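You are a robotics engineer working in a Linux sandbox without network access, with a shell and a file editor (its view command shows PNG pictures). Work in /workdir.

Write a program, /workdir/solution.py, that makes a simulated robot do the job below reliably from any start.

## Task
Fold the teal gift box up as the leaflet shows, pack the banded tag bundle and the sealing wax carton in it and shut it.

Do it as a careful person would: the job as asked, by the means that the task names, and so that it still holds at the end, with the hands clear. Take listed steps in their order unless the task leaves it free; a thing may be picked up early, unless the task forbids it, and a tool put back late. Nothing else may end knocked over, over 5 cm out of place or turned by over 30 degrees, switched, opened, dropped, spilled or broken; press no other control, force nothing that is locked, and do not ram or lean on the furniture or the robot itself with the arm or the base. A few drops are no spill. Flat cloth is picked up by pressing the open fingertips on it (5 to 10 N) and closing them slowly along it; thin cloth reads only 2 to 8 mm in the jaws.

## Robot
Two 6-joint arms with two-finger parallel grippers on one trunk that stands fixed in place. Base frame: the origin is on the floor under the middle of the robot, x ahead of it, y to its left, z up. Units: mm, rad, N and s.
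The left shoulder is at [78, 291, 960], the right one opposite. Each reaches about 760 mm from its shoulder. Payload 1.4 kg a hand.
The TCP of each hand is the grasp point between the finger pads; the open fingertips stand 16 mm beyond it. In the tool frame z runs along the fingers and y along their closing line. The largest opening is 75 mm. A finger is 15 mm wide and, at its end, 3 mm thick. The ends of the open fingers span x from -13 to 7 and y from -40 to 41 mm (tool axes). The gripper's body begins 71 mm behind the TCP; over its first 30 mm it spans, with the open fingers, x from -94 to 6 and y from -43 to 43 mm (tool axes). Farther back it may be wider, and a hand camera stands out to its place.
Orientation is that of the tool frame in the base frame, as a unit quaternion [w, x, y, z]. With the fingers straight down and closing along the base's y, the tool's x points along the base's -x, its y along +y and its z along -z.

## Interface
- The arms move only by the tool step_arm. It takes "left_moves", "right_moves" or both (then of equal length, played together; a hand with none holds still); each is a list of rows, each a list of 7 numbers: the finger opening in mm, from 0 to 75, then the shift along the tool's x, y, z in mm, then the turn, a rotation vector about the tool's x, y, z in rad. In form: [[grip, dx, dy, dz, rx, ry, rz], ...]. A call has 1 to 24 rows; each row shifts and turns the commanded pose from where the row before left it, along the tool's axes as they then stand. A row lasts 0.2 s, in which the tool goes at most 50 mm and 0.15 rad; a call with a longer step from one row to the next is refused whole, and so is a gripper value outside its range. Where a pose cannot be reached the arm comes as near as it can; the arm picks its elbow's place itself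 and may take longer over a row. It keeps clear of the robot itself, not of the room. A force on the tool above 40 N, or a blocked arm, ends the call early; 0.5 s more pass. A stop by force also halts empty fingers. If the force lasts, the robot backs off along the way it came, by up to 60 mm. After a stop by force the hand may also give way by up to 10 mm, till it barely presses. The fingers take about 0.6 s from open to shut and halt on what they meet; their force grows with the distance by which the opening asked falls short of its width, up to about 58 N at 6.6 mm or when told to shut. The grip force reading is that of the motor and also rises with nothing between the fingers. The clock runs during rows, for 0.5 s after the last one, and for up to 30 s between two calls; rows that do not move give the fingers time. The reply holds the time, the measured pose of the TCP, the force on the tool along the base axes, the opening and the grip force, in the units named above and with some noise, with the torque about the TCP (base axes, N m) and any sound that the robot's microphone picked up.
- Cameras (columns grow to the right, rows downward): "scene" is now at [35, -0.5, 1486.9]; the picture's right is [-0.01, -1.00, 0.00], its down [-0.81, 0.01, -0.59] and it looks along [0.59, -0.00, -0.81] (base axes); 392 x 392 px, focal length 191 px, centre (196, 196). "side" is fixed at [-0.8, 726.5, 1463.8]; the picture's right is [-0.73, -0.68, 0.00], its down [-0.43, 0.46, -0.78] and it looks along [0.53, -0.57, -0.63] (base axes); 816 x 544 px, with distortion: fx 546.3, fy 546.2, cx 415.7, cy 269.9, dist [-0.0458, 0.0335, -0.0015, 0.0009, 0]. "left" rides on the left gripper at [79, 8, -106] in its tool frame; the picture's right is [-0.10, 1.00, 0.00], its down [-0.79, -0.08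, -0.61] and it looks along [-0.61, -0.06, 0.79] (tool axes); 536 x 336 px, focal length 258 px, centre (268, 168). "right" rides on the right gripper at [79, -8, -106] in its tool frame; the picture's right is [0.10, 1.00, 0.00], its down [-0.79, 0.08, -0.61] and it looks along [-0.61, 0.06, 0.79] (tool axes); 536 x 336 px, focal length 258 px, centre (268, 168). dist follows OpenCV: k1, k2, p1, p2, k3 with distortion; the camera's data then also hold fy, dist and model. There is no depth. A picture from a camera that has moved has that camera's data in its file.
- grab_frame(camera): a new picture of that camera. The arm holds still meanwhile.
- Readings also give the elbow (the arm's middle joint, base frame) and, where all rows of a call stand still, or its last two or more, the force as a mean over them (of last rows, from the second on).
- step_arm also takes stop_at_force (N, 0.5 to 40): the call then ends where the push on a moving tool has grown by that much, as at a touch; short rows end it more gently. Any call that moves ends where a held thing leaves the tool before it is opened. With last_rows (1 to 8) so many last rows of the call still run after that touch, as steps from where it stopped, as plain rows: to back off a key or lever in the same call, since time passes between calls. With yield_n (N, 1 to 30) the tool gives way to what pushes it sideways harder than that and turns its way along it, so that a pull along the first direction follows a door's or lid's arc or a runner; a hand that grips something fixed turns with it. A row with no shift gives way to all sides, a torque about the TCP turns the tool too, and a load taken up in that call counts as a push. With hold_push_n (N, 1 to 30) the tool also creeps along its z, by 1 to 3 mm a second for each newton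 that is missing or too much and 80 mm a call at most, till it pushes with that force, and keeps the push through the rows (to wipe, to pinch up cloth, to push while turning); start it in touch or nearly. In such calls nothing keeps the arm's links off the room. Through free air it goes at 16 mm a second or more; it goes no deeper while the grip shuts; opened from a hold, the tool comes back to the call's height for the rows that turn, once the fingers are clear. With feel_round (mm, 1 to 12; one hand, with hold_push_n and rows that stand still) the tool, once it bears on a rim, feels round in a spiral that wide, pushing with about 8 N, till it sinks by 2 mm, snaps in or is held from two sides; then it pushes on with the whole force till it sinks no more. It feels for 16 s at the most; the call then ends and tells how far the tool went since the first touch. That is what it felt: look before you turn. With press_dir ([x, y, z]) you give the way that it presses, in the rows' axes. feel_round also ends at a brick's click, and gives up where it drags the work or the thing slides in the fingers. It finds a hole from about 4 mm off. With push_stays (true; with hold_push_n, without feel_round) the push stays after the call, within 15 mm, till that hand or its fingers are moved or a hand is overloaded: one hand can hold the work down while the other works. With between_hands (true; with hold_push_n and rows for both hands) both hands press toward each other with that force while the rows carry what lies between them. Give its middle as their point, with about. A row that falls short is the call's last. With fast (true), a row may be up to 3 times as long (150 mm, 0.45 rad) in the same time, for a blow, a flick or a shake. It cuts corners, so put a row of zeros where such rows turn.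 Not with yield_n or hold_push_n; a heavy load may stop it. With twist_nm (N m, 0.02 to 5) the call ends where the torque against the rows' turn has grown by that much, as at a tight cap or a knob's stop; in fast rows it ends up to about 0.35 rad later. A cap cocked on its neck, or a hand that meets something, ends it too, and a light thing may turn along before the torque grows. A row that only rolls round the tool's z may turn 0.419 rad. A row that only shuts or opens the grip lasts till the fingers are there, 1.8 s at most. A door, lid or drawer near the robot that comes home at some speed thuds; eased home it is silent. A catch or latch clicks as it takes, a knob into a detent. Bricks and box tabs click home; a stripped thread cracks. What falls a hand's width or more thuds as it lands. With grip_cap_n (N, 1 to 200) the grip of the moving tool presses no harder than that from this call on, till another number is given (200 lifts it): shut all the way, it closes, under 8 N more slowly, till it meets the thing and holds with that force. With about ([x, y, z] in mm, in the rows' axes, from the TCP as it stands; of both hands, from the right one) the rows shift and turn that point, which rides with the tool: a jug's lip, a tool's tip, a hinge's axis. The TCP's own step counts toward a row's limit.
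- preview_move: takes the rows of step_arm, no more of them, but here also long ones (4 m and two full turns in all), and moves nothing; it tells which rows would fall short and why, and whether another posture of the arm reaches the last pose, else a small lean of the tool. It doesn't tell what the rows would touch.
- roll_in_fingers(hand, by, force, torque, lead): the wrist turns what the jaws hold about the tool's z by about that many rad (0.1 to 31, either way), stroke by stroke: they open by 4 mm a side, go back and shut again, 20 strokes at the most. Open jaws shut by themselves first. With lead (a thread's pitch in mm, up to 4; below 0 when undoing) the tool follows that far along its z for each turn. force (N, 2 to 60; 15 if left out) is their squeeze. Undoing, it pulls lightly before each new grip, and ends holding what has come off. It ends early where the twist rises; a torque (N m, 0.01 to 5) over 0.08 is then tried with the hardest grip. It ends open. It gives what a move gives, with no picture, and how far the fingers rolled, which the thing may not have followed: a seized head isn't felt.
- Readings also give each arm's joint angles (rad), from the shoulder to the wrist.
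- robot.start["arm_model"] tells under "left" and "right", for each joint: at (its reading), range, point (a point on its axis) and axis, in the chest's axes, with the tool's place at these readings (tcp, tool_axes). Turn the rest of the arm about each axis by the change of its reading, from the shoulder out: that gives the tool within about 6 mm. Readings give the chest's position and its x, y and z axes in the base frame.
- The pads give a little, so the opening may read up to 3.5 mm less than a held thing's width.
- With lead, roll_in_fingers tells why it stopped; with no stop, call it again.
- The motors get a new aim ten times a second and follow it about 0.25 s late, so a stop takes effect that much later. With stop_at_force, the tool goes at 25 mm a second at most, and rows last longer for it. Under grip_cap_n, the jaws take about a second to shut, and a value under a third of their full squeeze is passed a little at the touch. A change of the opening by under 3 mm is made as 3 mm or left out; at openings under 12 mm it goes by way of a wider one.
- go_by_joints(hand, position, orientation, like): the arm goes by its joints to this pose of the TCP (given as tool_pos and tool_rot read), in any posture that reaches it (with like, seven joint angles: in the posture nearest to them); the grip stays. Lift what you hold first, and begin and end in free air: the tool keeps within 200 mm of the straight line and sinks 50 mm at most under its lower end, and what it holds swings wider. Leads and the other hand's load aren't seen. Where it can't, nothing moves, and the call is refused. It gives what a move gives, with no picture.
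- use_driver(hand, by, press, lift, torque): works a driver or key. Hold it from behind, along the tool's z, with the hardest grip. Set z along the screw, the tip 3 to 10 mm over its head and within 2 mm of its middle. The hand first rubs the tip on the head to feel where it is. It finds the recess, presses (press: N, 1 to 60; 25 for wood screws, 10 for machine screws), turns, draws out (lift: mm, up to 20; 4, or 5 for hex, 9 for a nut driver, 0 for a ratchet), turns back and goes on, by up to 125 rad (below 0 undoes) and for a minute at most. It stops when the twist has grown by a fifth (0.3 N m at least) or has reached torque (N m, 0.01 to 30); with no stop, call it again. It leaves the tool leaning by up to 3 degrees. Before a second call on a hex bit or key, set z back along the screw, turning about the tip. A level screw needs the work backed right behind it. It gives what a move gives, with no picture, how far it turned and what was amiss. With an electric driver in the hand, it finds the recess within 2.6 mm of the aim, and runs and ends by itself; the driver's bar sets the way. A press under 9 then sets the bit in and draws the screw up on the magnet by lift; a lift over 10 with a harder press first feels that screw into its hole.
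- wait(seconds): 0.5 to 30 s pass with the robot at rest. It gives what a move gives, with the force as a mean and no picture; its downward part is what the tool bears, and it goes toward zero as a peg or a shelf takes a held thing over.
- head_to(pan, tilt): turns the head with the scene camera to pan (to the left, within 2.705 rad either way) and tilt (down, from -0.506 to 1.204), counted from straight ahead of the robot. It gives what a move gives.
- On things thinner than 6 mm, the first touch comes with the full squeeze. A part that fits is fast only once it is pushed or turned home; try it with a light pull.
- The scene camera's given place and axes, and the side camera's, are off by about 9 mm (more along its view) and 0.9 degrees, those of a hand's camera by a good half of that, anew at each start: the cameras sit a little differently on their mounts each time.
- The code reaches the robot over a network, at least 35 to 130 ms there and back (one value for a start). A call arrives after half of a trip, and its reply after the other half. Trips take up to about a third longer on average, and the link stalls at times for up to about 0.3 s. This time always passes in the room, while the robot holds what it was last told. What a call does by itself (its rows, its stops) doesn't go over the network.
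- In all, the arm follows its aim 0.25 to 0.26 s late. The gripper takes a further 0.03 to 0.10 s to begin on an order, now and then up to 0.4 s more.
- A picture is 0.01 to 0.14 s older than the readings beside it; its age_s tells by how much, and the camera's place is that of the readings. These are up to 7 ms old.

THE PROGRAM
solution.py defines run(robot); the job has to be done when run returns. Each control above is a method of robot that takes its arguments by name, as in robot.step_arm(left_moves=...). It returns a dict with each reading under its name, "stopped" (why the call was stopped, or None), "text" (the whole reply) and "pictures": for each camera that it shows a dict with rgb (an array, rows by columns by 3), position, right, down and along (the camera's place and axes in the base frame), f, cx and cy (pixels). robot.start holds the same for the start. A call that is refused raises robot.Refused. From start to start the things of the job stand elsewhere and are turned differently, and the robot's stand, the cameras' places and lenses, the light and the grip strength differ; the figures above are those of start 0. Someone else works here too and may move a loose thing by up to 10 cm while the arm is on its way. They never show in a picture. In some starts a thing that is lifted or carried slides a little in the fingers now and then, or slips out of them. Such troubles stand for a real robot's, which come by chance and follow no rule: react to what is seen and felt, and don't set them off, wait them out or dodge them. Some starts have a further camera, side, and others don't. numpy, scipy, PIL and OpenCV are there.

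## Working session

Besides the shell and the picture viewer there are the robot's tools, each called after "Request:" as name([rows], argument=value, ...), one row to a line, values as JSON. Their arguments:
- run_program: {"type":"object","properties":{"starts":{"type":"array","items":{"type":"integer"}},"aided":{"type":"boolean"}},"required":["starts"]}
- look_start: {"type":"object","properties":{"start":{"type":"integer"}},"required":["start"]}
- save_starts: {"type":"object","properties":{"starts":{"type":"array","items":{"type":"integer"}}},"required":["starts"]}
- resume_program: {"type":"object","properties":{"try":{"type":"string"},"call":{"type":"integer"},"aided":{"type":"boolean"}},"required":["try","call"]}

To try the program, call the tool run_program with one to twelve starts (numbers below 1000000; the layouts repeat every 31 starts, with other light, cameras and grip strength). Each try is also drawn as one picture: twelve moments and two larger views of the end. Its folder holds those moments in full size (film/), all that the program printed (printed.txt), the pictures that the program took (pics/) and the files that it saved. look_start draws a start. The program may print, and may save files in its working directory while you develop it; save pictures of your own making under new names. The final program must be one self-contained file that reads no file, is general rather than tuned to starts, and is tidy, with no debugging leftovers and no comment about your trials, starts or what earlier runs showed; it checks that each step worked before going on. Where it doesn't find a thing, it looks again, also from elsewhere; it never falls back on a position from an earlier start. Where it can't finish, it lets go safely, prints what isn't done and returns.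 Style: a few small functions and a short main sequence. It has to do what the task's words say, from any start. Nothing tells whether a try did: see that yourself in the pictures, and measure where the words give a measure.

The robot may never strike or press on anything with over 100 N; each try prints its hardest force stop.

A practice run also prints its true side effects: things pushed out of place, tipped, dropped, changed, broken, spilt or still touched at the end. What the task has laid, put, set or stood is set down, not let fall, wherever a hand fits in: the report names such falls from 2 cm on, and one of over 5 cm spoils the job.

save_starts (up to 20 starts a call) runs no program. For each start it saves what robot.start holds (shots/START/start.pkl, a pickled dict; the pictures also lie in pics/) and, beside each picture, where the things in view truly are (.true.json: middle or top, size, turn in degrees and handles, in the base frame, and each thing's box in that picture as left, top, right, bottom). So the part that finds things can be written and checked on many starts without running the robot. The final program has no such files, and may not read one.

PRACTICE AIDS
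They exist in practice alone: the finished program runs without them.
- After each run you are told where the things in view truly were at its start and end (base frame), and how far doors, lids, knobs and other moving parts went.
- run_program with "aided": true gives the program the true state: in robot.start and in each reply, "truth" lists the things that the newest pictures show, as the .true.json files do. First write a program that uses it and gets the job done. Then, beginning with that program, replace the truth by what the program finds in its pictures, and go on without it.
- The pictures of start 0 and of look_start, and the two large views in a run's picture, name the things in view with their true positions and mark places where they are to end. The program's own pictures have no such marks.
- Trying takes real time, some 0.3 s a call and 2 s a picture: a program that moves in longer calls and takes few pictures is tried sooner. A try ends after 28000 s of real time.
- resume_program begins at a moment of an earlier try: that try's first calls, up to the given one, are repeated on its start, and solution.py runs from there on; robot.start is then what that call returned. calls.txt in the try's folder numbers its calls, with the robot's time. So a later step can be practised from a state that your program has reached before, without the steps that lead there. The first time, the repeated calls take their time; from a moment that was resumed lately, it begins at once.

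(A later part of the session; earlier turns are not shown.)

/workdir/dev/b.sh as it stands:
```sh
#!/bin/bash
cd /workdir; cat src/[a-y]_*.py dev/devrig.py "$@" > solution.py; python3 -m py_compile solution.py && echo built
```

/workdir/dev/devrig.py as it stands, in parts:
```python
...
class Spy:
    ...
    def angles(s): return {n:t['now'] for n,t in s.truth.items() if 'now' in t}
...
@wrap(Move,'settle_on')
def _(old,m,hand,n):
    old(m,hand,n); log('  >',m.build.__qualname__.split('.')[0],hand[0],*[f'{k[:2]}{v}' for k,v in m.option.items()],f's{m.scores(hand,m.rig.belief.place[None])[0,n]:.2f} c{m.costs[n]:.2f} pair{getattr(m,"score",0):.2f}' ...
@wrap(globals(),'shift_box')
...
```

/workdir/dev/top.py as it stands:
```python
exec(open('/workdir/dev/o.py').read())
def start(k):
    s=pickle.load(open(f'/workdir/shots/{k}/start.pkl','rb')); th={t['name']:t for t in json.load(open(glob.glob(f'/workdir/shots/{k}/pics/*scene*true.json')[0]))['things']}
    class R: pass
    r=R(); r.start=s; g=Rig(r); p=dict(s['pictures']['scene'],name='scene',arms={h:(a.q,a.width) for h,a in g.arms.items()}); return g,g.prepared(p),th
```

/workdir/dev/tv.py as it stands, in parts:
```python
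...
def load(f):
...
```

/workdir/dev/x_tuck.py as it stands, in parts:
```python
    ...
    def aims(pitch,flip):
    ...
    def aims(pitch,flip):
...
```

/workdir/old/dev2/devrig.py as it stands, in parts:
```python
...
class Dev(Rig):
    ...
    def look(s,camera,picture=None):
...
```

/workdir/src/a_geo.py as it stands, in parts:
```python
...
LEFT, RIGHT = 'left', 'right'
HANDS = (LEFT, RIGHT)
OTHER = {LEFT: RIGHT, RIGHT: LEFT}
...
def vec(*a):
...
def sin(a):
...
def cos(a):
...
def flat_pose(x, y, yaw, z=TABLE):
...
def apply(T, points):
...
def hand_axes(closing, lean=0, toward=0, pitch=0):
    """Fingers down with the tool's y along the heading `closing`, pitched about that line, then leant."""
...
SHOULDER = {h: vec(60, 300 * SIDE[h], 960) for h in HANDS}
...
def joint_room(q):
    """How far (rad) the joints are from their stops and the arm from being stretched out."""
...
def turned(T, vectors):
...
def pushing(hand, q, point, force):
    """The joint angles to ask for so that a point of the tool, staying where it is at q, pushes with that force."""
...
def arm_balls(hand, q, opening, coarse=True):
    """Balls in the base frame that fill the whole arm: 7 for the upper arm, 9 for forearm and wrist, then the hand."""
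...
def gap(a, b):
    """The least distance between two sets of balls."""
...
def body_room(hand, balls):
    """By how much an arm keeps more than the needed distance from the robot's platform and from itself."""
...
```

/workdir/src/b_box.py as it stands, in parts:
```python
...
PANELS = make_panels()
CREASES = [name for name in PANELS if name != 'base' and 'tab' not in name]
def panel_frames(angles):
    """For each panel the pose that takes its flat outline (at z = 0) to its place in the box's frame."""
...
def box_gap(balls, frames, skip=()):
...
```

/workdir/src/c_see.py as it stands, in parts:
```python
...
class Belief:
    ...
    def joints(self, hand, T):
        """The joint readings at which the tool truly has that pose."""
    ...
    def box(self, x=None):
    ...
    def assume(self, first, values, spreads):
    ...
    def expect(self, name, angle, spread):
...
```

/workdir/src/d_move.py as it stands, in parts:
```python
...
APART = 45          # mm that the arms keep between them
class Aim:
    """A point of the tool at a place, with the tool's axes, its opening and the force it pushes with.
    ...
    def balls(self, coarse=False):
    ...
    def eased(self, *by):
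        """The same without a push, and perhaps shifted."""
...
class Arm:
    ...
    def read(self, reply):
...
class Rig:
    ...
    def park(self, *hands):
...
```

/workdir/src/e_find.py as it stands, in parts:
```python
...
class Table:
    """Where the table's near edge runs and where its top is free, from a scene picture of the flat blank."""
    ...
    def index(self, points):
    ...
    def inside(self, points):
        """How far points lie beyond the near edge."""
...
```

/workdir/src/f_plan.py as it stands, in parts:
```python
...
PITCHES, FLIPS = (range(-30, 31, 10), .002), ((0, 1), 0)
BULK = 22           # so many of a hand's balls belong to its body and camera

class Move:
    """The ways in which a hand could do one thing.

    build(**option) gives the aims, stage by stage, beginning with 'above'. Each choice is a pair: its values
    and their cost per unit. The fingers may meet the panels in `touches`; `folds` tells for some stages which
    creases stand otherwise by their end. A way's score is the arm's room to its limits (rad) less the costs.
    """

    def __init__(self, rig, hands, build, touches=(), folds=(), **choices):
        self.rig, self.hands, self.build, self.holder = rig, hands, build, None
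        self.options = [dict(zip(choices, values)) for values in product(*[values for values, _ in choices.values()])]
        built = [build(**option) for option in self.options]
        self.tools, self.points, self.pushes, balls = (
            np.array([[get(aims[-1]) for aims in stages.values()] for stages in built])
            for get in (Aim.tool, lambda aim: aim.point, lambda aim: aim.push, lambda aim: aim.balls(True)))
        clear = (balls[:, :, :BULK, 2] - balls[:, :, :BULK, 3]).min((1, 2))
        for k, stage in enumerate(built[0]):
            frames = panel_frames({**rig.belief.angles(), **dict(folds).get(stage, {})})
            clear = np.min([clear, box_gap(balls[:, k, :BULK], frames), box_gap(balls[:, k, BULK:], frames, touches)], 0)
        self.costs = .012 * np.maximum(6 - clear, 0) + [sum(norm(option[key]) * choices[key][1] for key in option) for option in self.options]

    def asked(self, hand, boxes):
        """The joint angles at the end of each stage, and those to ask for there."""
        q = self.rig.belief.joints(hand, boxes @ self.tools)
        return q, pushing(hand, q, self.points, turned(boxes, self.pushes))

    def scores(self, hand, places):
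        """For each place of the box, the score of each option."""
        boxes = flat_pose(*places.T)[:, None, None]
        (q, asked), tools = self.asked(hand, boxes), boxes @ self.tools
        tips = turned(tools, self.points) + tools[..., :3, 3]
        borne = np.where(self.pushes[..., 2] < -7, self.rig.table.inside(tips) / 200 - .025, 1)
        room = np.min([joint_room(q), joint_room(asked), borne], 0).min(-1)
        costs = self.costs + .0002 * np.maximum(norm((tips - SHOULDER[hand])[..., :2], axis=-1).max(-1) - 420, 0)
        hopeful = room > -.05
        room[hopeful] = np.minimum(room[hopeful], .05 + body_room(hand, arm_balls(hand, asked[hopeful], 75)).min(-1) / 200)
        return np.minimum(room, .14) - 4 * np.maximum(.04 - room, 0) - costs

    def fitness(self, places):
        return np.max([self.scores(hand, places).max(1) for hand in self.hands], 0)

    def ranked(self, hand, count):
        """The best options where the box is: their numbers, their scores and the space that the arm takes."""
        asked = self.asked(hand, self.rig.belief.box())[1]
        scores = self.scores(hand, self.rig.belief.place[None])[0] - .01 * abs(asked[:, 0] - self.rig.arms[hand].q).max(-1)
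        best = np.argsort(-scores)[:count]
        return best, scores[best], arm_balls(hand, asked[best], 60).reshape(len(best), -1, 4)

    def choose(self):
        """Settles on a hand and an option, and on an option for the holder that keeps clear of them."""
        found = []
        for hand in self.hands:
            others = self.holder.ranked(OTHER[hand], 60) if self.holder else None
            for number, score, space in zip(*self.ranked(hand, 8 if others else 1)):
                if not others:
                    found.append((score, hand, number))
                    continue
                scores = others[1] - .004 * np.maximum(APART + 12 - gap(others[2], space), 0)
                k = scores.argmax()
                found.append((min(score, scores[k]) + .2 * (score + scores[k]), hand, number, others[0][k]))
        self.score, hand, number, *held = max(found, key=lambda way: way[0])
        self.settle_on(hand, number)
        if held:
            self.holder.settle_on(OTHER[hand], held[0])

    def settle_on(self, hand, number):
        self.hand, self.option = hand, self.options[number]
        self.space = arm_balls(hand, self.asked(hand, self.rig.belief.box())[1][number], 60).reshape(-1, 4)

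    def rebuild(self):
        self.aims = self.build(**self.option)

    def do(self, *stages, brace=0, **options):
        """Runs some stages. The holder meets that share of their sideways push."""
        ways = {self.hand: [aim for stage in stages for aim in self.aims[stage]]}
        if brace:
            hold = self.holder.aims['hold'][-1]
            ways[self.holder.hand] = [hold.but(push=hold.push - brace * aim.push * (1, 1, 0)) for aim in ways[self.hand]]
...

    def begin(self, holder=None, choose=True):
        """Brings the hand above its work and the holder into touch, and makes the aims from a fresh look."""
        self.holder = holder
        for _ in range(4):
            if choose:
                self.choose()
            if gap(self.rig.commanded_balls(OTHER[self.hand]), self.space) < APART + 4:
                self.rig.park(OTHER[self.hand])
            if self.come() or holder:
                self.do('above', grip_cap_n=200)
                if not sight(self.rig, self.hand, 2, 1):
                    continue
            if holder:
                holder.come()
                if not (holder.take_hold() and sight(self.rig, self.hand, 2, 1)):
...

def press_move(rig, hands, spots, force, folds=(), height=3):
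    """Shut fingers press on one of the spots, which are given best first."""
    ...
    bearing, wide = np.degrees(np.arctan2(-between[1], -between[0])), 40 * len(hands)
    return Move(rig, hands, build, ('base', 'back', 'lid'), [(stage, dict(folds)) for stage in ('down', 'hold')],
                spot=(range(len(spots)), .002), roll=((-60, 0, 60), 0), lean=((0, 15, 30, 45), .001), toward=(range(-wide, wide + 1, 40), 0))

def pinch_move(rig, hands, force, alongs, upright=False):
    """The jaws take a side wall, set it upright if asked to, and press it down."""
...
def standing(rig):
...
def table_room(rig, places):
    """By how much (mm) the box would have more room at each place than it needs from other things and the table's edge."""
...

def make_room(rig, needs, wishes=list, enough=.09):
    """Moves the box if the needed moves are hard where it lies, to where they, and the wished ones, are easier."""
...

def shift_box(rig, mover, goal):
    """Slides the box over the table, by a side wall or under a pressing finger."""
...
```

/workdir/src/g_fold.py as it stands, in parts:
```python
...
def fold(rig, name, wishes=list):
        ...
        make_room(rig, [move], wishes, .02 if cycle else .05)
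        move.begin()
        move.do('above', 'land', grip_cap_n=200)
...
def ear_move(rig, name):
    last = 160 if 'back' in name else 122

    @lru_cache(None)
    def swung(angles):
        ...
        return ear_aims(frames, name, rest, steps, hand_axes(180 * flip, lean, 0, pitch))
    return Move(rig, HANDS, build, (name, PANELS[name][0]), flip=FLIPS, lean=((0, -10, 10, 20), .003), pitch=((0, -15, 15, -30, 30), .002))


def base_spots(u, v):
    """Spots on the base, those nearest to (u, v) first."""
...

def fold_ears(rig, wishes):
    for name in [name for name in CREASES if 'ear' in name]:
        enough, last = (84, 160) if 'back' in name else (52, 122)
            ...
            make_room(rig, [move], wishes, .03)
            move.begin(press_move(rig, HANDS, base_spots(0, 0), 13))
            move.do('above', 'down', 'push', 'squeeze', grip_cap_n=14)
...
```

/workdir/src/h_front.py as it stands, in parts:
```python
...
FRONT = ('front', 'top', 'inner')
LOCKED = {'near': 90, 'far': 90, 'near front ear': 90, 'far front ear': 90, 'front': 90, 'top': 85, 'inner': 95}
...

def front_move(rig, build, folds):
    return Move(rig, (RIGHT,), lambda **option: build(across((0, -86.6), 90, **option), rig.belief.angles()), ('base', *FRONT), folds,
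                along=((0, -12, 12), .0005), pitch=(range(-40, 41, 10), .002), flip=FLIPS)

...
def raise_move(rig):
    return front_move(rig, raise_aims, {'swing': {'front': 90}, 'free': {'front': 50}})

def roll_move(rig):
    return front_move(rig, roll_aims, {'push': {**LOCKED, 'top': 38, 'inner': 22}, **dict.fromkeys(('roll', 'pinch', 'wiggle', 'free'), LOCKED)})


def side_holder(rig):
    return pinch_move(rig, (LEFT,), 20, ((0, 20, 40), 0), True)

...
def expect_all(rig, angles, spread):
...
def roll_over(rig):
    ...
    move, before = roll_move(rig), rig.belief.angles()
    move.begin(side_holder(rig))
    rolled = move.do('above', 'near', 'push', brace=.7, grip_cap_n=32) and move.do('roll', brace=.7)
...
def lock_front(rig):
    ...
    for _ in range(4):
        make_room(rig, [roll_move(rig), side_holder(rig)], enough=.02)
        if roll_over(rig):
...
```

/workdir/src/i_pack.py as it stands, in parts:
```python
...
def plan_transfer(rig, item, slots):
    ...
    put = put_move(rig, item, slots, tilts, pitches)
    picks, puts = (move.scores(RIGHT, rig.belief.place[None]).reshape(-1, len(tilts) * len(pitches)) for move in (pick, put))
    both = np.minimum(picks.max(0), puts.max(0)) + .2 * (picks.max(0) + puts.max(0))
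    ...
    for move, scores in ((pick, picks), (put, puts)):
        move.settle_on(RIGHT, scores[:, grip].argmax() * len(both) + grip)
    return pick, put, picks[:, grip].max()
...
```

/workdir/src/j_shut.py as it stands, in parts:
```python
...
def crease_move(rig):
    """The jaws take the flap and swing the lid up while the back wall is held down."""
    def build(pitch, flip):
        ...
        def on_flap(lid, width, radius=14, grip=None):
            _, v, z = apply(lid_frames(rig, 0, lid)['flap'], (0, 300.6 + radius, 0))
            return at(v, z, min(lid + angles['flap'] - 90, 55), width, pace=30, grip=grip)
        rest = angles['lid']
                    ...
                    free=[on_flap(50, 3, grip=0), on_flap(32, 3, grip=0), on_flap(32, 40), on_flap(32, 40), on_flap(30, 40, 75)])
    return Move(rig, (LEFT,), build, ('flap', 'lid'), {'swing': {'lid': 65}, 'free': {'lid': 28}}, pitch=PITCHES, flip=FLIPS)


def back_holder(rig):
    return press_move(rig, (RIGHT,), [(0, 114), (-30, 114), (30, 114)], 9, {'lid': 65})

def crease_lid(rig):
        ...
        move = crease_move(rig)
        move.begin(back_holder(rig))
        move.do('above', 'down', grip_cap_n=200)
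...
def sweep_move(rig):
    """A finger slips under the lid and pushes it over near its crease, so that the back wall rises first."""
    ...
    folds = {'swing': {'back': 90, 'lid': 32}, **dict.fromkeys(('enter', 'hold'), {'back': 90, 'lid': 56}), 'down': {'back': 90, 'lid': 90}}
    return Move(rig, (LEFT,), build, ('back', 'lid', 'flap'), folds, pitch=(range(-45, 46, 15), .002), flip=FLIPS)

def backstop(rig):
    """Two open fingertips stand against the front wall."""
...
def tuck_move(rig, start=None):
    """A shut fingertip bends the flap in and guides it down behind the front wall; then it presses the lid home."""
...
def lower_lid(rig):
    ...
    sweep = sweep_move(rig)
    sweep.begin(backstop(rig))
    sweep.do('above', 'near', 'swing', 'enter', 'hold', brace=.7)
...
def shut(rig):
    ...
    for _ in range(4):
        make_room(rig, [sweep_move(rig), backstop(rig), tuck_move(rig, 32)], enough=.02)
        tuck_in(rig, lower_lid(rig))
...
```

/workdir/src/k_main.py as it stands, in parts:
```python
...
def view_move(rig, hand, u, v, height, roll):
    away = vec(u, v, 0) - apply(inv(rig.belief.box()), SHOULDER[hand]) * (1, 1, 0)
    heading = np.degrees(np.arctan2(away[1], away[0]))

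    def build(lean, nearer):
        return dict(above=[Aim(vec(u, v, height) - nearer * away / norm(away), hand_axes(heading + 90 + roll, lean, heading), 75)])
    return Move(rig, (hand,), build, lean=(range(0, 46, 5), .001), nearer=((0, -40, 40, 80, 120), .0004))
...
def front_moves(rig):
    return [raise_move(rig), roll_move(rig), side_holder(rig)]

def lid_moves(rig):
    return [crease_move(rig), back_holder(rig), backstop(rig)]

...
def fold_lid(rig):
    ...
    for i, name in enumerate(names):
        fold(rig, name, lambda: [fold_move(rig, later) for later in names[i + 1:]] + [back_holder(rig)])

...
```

```bash
cd /workdir; python3 - <<'E'
s=open('src/f_plan.py').read()
a=s.index('class Move:'); b=s.index('    def rebuild(')
s=s[:a]+'''class Move:
    """The ways in which a hand could do one thing, perhaps while the other makes the move `holder`.

    build(**option) gives the aims, stage by stage, from 'above' to 'free'. Each choice is a pair: its values
    and their cost per unit. The fingers may meet the panels in `touches`; `folds` tells for some stages which
    creases stand otherwise by their end. A way's score is the arm's room to its limits (rad) less the costs.
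    """

    def __init__(self, rig, hand, build, touches=(), folds=(), holder=None, **choices):
        self.rig, self.hand, self.build, self.holder = rig, hand, build, holder
        self.options = [dict(zip(choices, values)) for values in product(*[values for values, _ in choices.values()])]
        built = [build(**option) for option in self.options]
        self.tools, self.points, self.pushes, balls = (
            np.array([[get(aims[-1]) for aims in stages.values()] for stages in built])
            for get in (Aim.tool, lambda aim: aim.point, lambda aim: aim.push, lambda aim: aim.balls(True)))
        clear = (balls[:, :, :BULK, 2] - balls[:, :, :BULK, 3]).min((1, 2))
        for k, stage in enumerate(built[0]):
            frames = panel_frames({**rig.belief.angles(), **dict(folds).get(stage, {})})
            clear = np.min([clear, box_gap(balls[:, k, :BULK], frames), box_gap(balls[:, k, BULK:], frames, touches)], 0)
        self.costs = .012 * np.maximum(6 - clear, 0) + [sum(norm(option[key]) * choices[key][1] for key in option) for option in self.options]

    def asked(self, boxes):
        """The joint angles at the end of each stage, and those to ask for there."""
        q = self.rig.belief.joints(self.hand, boxes @ self.tools)
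        return q, pushing(self.hand, q, self.points, turned(boxes, self.pushes))

    def scores(self, places):
        """For each place of the box, the score of each option."""
        hand, boxes = self.hand, flat_pose(*places.T)[:, None, None]
        (q, asked), tools = self.asked(boxes), boxes @ self.tools
        tips = turned(tools, self.points) + tools[..., :3, 3]
        borne = np.where(self.pushes[..., 2] < -7, self.rig.table.inside(tips) / 200 - .025, 1)
        room = np.min([joint_room(q), joint_room(asked), borne], 0).min(-1)
        far = np.maximum(norm((tips - SHOULDER[hand])[..., :2], axis=-1).max(-1) - 420, 0)
        costs = self.costs + .0002 * far + .004 * abs(q[..., 0, :] - self.rig.arms[hand].q).max(-1)
        hopeful = (room > -.05) & (costs < .3)
        room[hopeful] = np.minimum(room[hopeful], .05 + body_room(hand, arm_balls(hand, asked[hopeful], 75)).min(-1) / 200)
        return np.minimum(room, .14) - 4 * np.maximum(.04 - room, 0) - costs

    def spaces(self, place, numbers, stages=slice(None)):
        """The balls that the arm fills in the course of some options."""
        asked = self.asked(flat_pose(*place))[1][numbers][:, stages]
        return arm_balls(self.hand, asked, 60)[:, :, 7:].reshape(len(numbers), -1, 4).astype(np.float32)

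    def ways(self, places, tries=3):
        """For each place the best score, the option that has it, and the holder's option that keeps clear of that."""
        if not self.holder:
            return [(own.max(), own.argmax(), None) for own in self.scores(places)]
        found = []
        for place, own, other in zip(places, self.scores(places), self.holder.scores(places)):
            mine, theirs = np.argsort(-own)[:tries], np.argsort(-other)[:60]
            near = np.maximum(APART + 12 - gap(self.spaces(place, mine)[:, None], self.holder.spaces(place, theirs, [0, -2])), 0)
            both = .8 * np.minimum.outer(own[mine], other[theirs]) + .2 * np.maximum.outer(own[mine], other[theirs]) - .004 * near
            i, k = divmod(both.argmax(), len(theirs))
            found.append((both.max(), mine[i], theirs[k]))
        return found

    def fitness(self, places):
        return vec(*[way[0] for way in self.ways(places)])

    def choose(self):
        self.score, own, other = self.ways(self.rig.belief.place[None], 10)[0]
        self.settle_on(own)
        if self.holder:
            self.holder.settle_on(other)

    def settle_on(self, number):
        self.option, self.space = self.options[number], self.spaces(self.rig.belief.place, [number])[0]

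'''+s[b:]
s=s.replace('''    def begin(self, holder=None, choose=True):
        """Brings the hand above its work and the holder into touch, and makes the aims from a fresh look."""
        self.holder = holder
''','''    def begin(self, choose=True):
        """Brings the hand above its work and the holder into touch, and makes the aims from a fresh look."""
        holder = self.holder
''')
a=s.index('def press_move('); b=s.index('def pinch_move(')
s=s[:a]+'''def bearing(rig, hand, u, v):
    """The heading from a shoulder to a spot, in the box's frame."""
    x, y, _ = apply(inv(rig.belief.box()), SHOULDER[hand])
    return np.degrees(np.arctan2(v - y, u - x))


def press_move(rig, hand, spots, force, folds=()):
    """Shut fingers press on one of the spots, which are given best first."""
    def build(spot, roll, lean, toward):
        aim = Aim((*spots[spot], 4), hand_axes(heading + 90 + roll, lean, heading + toward), 0, push=(0, 0, -force))
        return dict(above=[aim.eased(0, 0, 72)], down=[aim.eased(0, 0, 5)], hold=[aim], free=[aim.eased(0, 0, 4), aim.eased(0, 0, 72)])
    heading = bearing(rig, hand, *spots[0])
    return Move(rig, hand, build, ('base',) if abs(spots[0][1]) < 80 else ('base', 'back', 'lid'), dict.fromkeys(('down', 'hold'), dict(folds)),
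                spot=(range(len(spots)), .002), roll=((-80, -40, 0, 40, 80), 0), lean=((5, 20, 35, 48), .0006), toward=((-35, 0, 35), 0))


'''+s[b:]
s=s.replace("def pinch_move(rig, hands,","def pinch_move(rig, hand,").replace("Move(rig, hands, build","Move(rig, hand, build")
a=s.index('def make_room('); b=s.index('def shift_box(')
s=s[:a]+'''def make_room(rig, needs, wishes=list, enough=.08):
    """Moves the box if the needed moves are hard where it lies, to where they, and the wished ones, are easier."""
    here = rig.belief.place.copy()
    room = table_room(rig, here[None])[0]
    if room > -6 and min(move.fitness(here[None])[0] for move in needs) > enough:
        return
    shifts = product(range(-120, 121, 30), range(-200, 201, 40), range(-54, 55, 18) if standing(rig) else (0,))
    shifts = np.array(sorted(shifts, key=norm))
    fits = [table_room(rig, here + t * shifts) > min(room - 2, 0) * (t < 1) for t in (.33, .67, 1)]
    shifts = shifts[np.all(fits, 0) | ~shifts.any(1)]
    effort = abs(shifts) @ (.00005, .00005, .00015)
    effort[0] = .01 * max(-room - 6, 0) - .015
    promise = np.min([move.scores(here + shifts).max(1) for move in needs], 0) - effort
    best = np.unique(np.r_[0, np.argsort(-promise)[:30]])
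    places = here + shifts[best]
    value = np.min([move.fitness(places) for move in needs], 0) - effort[best]
    for move in wishes():
        value += .2 * np.clip(move.fitness(places), -.05, .1)
    movers = ([pinch_move(rig, hand, 0, ((0, -35, 35), .0003)) for hand in HANDS] if standing(rig) else
              [press_move(rig, LEFT, [(0, 40), (-40, 40), (40, 40)], 9)])
    carried = np.hstack([mover.scores(places) for mover in movers])
    carried = np.minimum(carried, carried[0])
    value[1:] += np.minimum(carried[1:].max(1), 0)
    if value.argmax():
        which, number = divmod(carried[value.argmax()].argmax(), len(movers[0].options))
        movers[which].settle_on(number)
        rig.park(OTHER[movers[which].hand])
        shift_box(rig, movers[which], places[value.argmax()])


'''+s[b:]
open('src/f_plan.py','w').write(s)

import re
for f in ('g_fold','h_front','i_pack','j_shut','k_main'):
    s=open(f'src/{f}.py').read()
    s=s.replace('(LEFT,)','LEFT').replace('(RIGHT,)','RIGHT').replace('(hand,)','hand')
    if f=='g_fold':
        s=s.replace("HANDS if name == 'top' else LEFT","LEFT")
        s=s.replace('''    last = 160 if 'back' in name else 122

''','''    hand, last, t = (LEFT, 160, 1) if 'back' in name else (RIGHT, 122, -1)
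    s = 1 if 'far' in name else -1

''')
        s=s.replace('''    return Move(rig, HANDS, build, (name, PANELS[name][0]), flip=FLIPS, lean=((0, -10, 10, 20), .003), pitch=((0, -15, 15, -30, 30), .002))''','''    holder = press_move(rig, OTHER[hand], [(0, -45 * t), (-40 * s, -45 * t), (-40 * s, 0)], 13)
    return Move(rig, hand, build, (name, PANELS[name][0]), holder=holder, flip=FLIPS, lean=((0, -10, 10, 20), .002), pitch=((0, -15, 15, -30, 30), .0015))''')
        a=s.index('def base_spots'); b=s.index('def fold_ears'); s=s[:a]+s[b:]
        s=s.replace("move.begin(press_move(rig, HANDS, base_spots(0, 0), 13))","move.begin()")
    if f=='h_front':
        s=s.replace("def front_move(rig, build, folds):","def front_move(rig, build, folds, holder):").replace("('base', *FRONT), folds,\n","('base', *FRONT), folds, holder,\n")
        s=s.replace("'free': {'front': 50}})","'free': {'front': 50}}, press_move(rig, LEFT, [(0, 20), (0, 50)], 20))")
        s=s.replace('''    return front_move(rig, roll_aims, {'push': {**LOCKED, 'top': 38, 'inner': 22}, **dict.fromkeys(('roll', 'pinch', 'wiggle', 'free'), LOCKED)})


def side_holder(rig):
    return pinch_move(rig, LEFT, 20, ((0, 20, 40), 0), True)''','''    folds = {'push': {**LOCKED, 'top': 38, 'inner': 22}, **dict.fromkeys(('roll', 'pinch', 'wiggle', 'free'), LOCKED)}
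    return front_move(rig, roll_aims, folds, pinch_move(rig, LEFT, 20, ((0, 20, 40, 55), 0), True))''')
        s=s.replace("Move(rig, HANDS, build","Move(rig, LEFT, build").replace("move.begin(press_move(rig, LEFT, base_spots(0, 20), 20, {'front': 95}))","move.begin()").replace("move.begin(side_holder(rig))","move.begin()").replace("[roll_move(rig), side_holder(rig)]","[roll_move(rig)]")
    if f=='i_pack':
        s=s.replace("move.scores(RIGHT, ","move.scores(").replace("move.settle_on(RIGHT, ","move.settle_on(")
    if f=='j_shut':
        s=s.replace("min(lid + angles['flap'] - 90, 55)","min(lid + angles['flap'] - 90, 25)")
        s=s.replace('''{'swing': {'lid': 65}, 'free': {'lid': 28}}, pitch=PITCHES, flip=FLIPS)


def back_holder(rig):
    return press_move(rig, RIGHT, [(0, 114), (-30, 114), (30, 114)], 9, {'lid': 65})''','''{'swing': {'lid': 65}, 'free': {'lid': 28}},
                press_move(rig, RIGHT, [(0, 116), (-30, 116), (30, 116)], 9, {'lid': 65}), pitch=PITCHES, flip=FLIPS)''')
        s=s.replace("move.begin(back_holder(rig))","move.begin()").replace("sweep.begin(backstop(rig))","sweep.begin()").replace("('back', 'lid', 'flap'), folds, pitch","('back', 'lid', 'flap'), folds, backstop(rig), pitch").replace("[sweep_move(rig), backstop(rig), tuck_move(rig, 32)]","[sweep_move(rig), tuck_move(rig, 32)]")
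    if f=='k_main':
        s=s.replace(", side_holder(rig)]","]").replace("[crease_move(rig), back_holder(rig), backstop(rig)]","[crease_move(rig), sweep_move(rig)]").replace("[back_holder(rig)]","[crease_move(rig)]")
        s=s.replace('''    away = vec(u, v, 0) - apply(inv(rig.belief.box()), SHOULDER[hand]) * (1, 1, 0)
    heading = np.degrees(np.arctan2(away[1], away[0]))
''','''    heading = bearing(rig, hand, u, v)
''').replace("Aim(vec(u, v, height) - nearer * away / norm(away), ","Aim((u - nearer * cos(heading), v - nearer * sin(heading), height), ")
    open(f'src/{f}.py','w').write(s)
s=open('dev/devrig.py').read()
s=s.replace("def _(old,m,hand,n):\n    old(m,hand,n); log('  >',m.build.__qualname__.split('.')[0],hand[0],","def _(old,m,n):\n    old(m,n); log('  >',m.build.__qualname__.split('.')[0],m.hand[0],").replace("m.scores(hand,","m.scores(")
open('dev/devrig.py','w').write(s)
E
cat > dev/land.py <<'E'
exec(open('/workdir/dev/top.py').read())
log=lambda *a:None
g,p,th=start(12); g.table=Table.__new__(Table); g.table.__dict__.update(pickle.load(open('/workdir/v/tables.pkl','rb'))[12][0]); g.table.edge=(100,0)
b=g.belief; b.assume(60,(420,110,0),(1,1,1))
def show(name,m):
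    t=time.time(); print(name,f'(min cost {m.costs.min():.2f})')
    for x in (360,440,520):
        P=np.array([(x,y,w) for y in (30,110,190,270) for w in (-20,0,20,40)],float); f=m.fitness(P).reshape(4,4)
        print(x,' | '.join(' '.join(f'{max(v*100,-20):3.0f}' for v in r) for r in f))
    print('   t',round(time.time()-t,1))
expect_all(g,{'near':81,'far':81},1)
for n in sys.argv[1:]:
    if n=='ears':
        expect_all(g,{'top':37,'inner':23},1)
        for e in [c for c in CREASES if 'ear' in c.split()]: show(e,ear_move(g,e)); b.expect(e,88 if 'back' in e else 68,1)
    if n=='front':
        expect_all(g,{'top':37,'inner':23,**{e:88 if 'back' in e else 68 for e in CREASES if 'ear' in e.split()}},1); show('raise',raise_move(g)); b.expect('front',50,1); show('roll',roll_move(g))
    if n=='lid':
        expect_all(g,{**LOCKED,'near back ear':88,'far back ear':88,'near wing':90,'far wing':90,'flap':63},1); show('crease',crease_move(g)); b.expect('lid',25,1); show('sweep',sweep_move(g)); show('tuck',tuck_move(g,32))
E
sed -i "s/if 'ear' in name\]/if name.endswith(' ear')]/" src/g_fold.py src/k_main.py; python3 dev/land.py ears front lid
```

```text
far front ear (min cost 0.00)
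360  12   9   2 -13 |  11   9   4 -20 |  10   6 -20 -20 |   7 -10 -20 -20
440  11   6 -20 -20 |   8   4 -20 -20 |   6 -20 -20 -20 | -20 -20 -20 -20
520   6 -20 -20 -20 |   4 -20 -20 -20 | -20 -20 -20 -20 | -20 -20 -20 -20
   t 1.9
far back ear (min cost 0.00)
360  10  11  12  12 |  11  13  12  12 |  11  11  11  11 |   8   9  10  10
440 -20   8  10  12 |   3  10  11  11 |   6   9  10  10 |   5   7   8   8
520 -20 -20   5   9 | -20 -20   5   9 | -20 -20   7   7 | -20 -20  -0  -3
   t 1.6
near front ear (min cost 0.00)
360 -20 -20  13  13 | -20 -20  11  13 | -20 -20  10  12 | -20 -20   8   9
440   2  11  12  12 |   8  11  12  12 |   5  10  10  10 |   2   7   6   7
520   9   9  10  10 |   9   9   9   9 |   7   7   7   7 | -20   3   3 -20
   t 1.8
near back ear (min cost 0.00)
360  13 -20 -20 -20 |  12 -20 -20 -20 |  10 -20 -20 -20 |   8 -20 -20 -20
440  12  11   1  -9 |  11   9  -4 -10 |   9   5  -8 -15 |   4   3 -15 -20
520   9   5  -6  -6 |   9   5  -6 -20 |   4  -2 -10 -20 |  -1 -17 -20 -20
   t 1.5
raise (min cost 0.00)
360  11  13  13   4 |  11  13  12   3 |  10  12  12   7 |   9  11   9   4
440  13  13  11  -1 |  12  12  10  -1 |  11  11   9   3 |  10  10   7  -0
520  11  11   6 -20 |  11  11   6 -20 |  10   8   5 -20 |   9   6   1 -20
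   t 1.2
roll (min cost 0.00)
360  10   4   5   7 |  10   3   5   7 |   8   0   6   6 | -20  -0   3   3
440  10  10   9   6 |   9   7   6   5 |  -2   4   4   3 | -20 -20  -5 -20
520   8   6  -1 -20 |   4   4   3 -20 | -20  -7   0 -20 | -20 -20 -20 -20
   t 1.9
crease (min cost 0.00)
360   3   1  -7 -20 |   1  -1  -3 -20 |  -1  -1  -4 -20 | -20 -20 -20 -16
440   0   2   3 -20 |  -2   2   3 -20 | -20  -8  -6  -7 | -20 -20 -20 -17
520 -20   1   2 -20 | -20  -5  -6  -7 | -20 -20 -20 -16 | -20 -20 -20 -20
   t 1.3
sweep (min cost 0.00)
360   9  12   8 -20 |   8  11   8 -20 |   1   3  10 -15 | -20 -20   3   1
440   7  12  11  -7 |   5  10  10  -1 | -20   8   6  -2 | -20   4   4 -20
520   3   9   4 -20 | -20   7   3 -20 | -20   4   1 -20 | -20  -6  -7 -20
   t 0.5
tuck (min cost 0.00)
360  11  14  14  10 |  12  13  12   8 |  11  11  11   3 |  10  10   6  -2
440  13  13   9  -0 |  12  12   8  -1 |  10  10   7  -2 |   9   8   1 -20
520  11  11   3 -20 |  10   7   2 -20 |   9   6  -3 -20 |   8   0  -7 -20
   t 0.1
```

```bash
cd /workdir; ls; wc -l src/*.py dev/devrig.py dev/fake.py
```

```text
__pycache__
dev
old
pics
runs
shots
solution.py
src
start0
v
   198 src/a_geo.py
    89 src/b_box.py
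   278 src/c_see.py
   281 src/d_move.py
    99 src/e_find.py
   267 src/f_plan.py
   153 src/g_fold.py
   124 src/h_front.py
   182 src/i_pack.py
   149 src/j_shut.py
    91 src/k_main.py
   110 dev/devrig.py
    53 dev/fake.py
  2074 total
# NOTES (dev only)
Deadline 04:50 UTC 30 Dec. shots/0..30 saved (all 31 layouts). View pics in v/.
```

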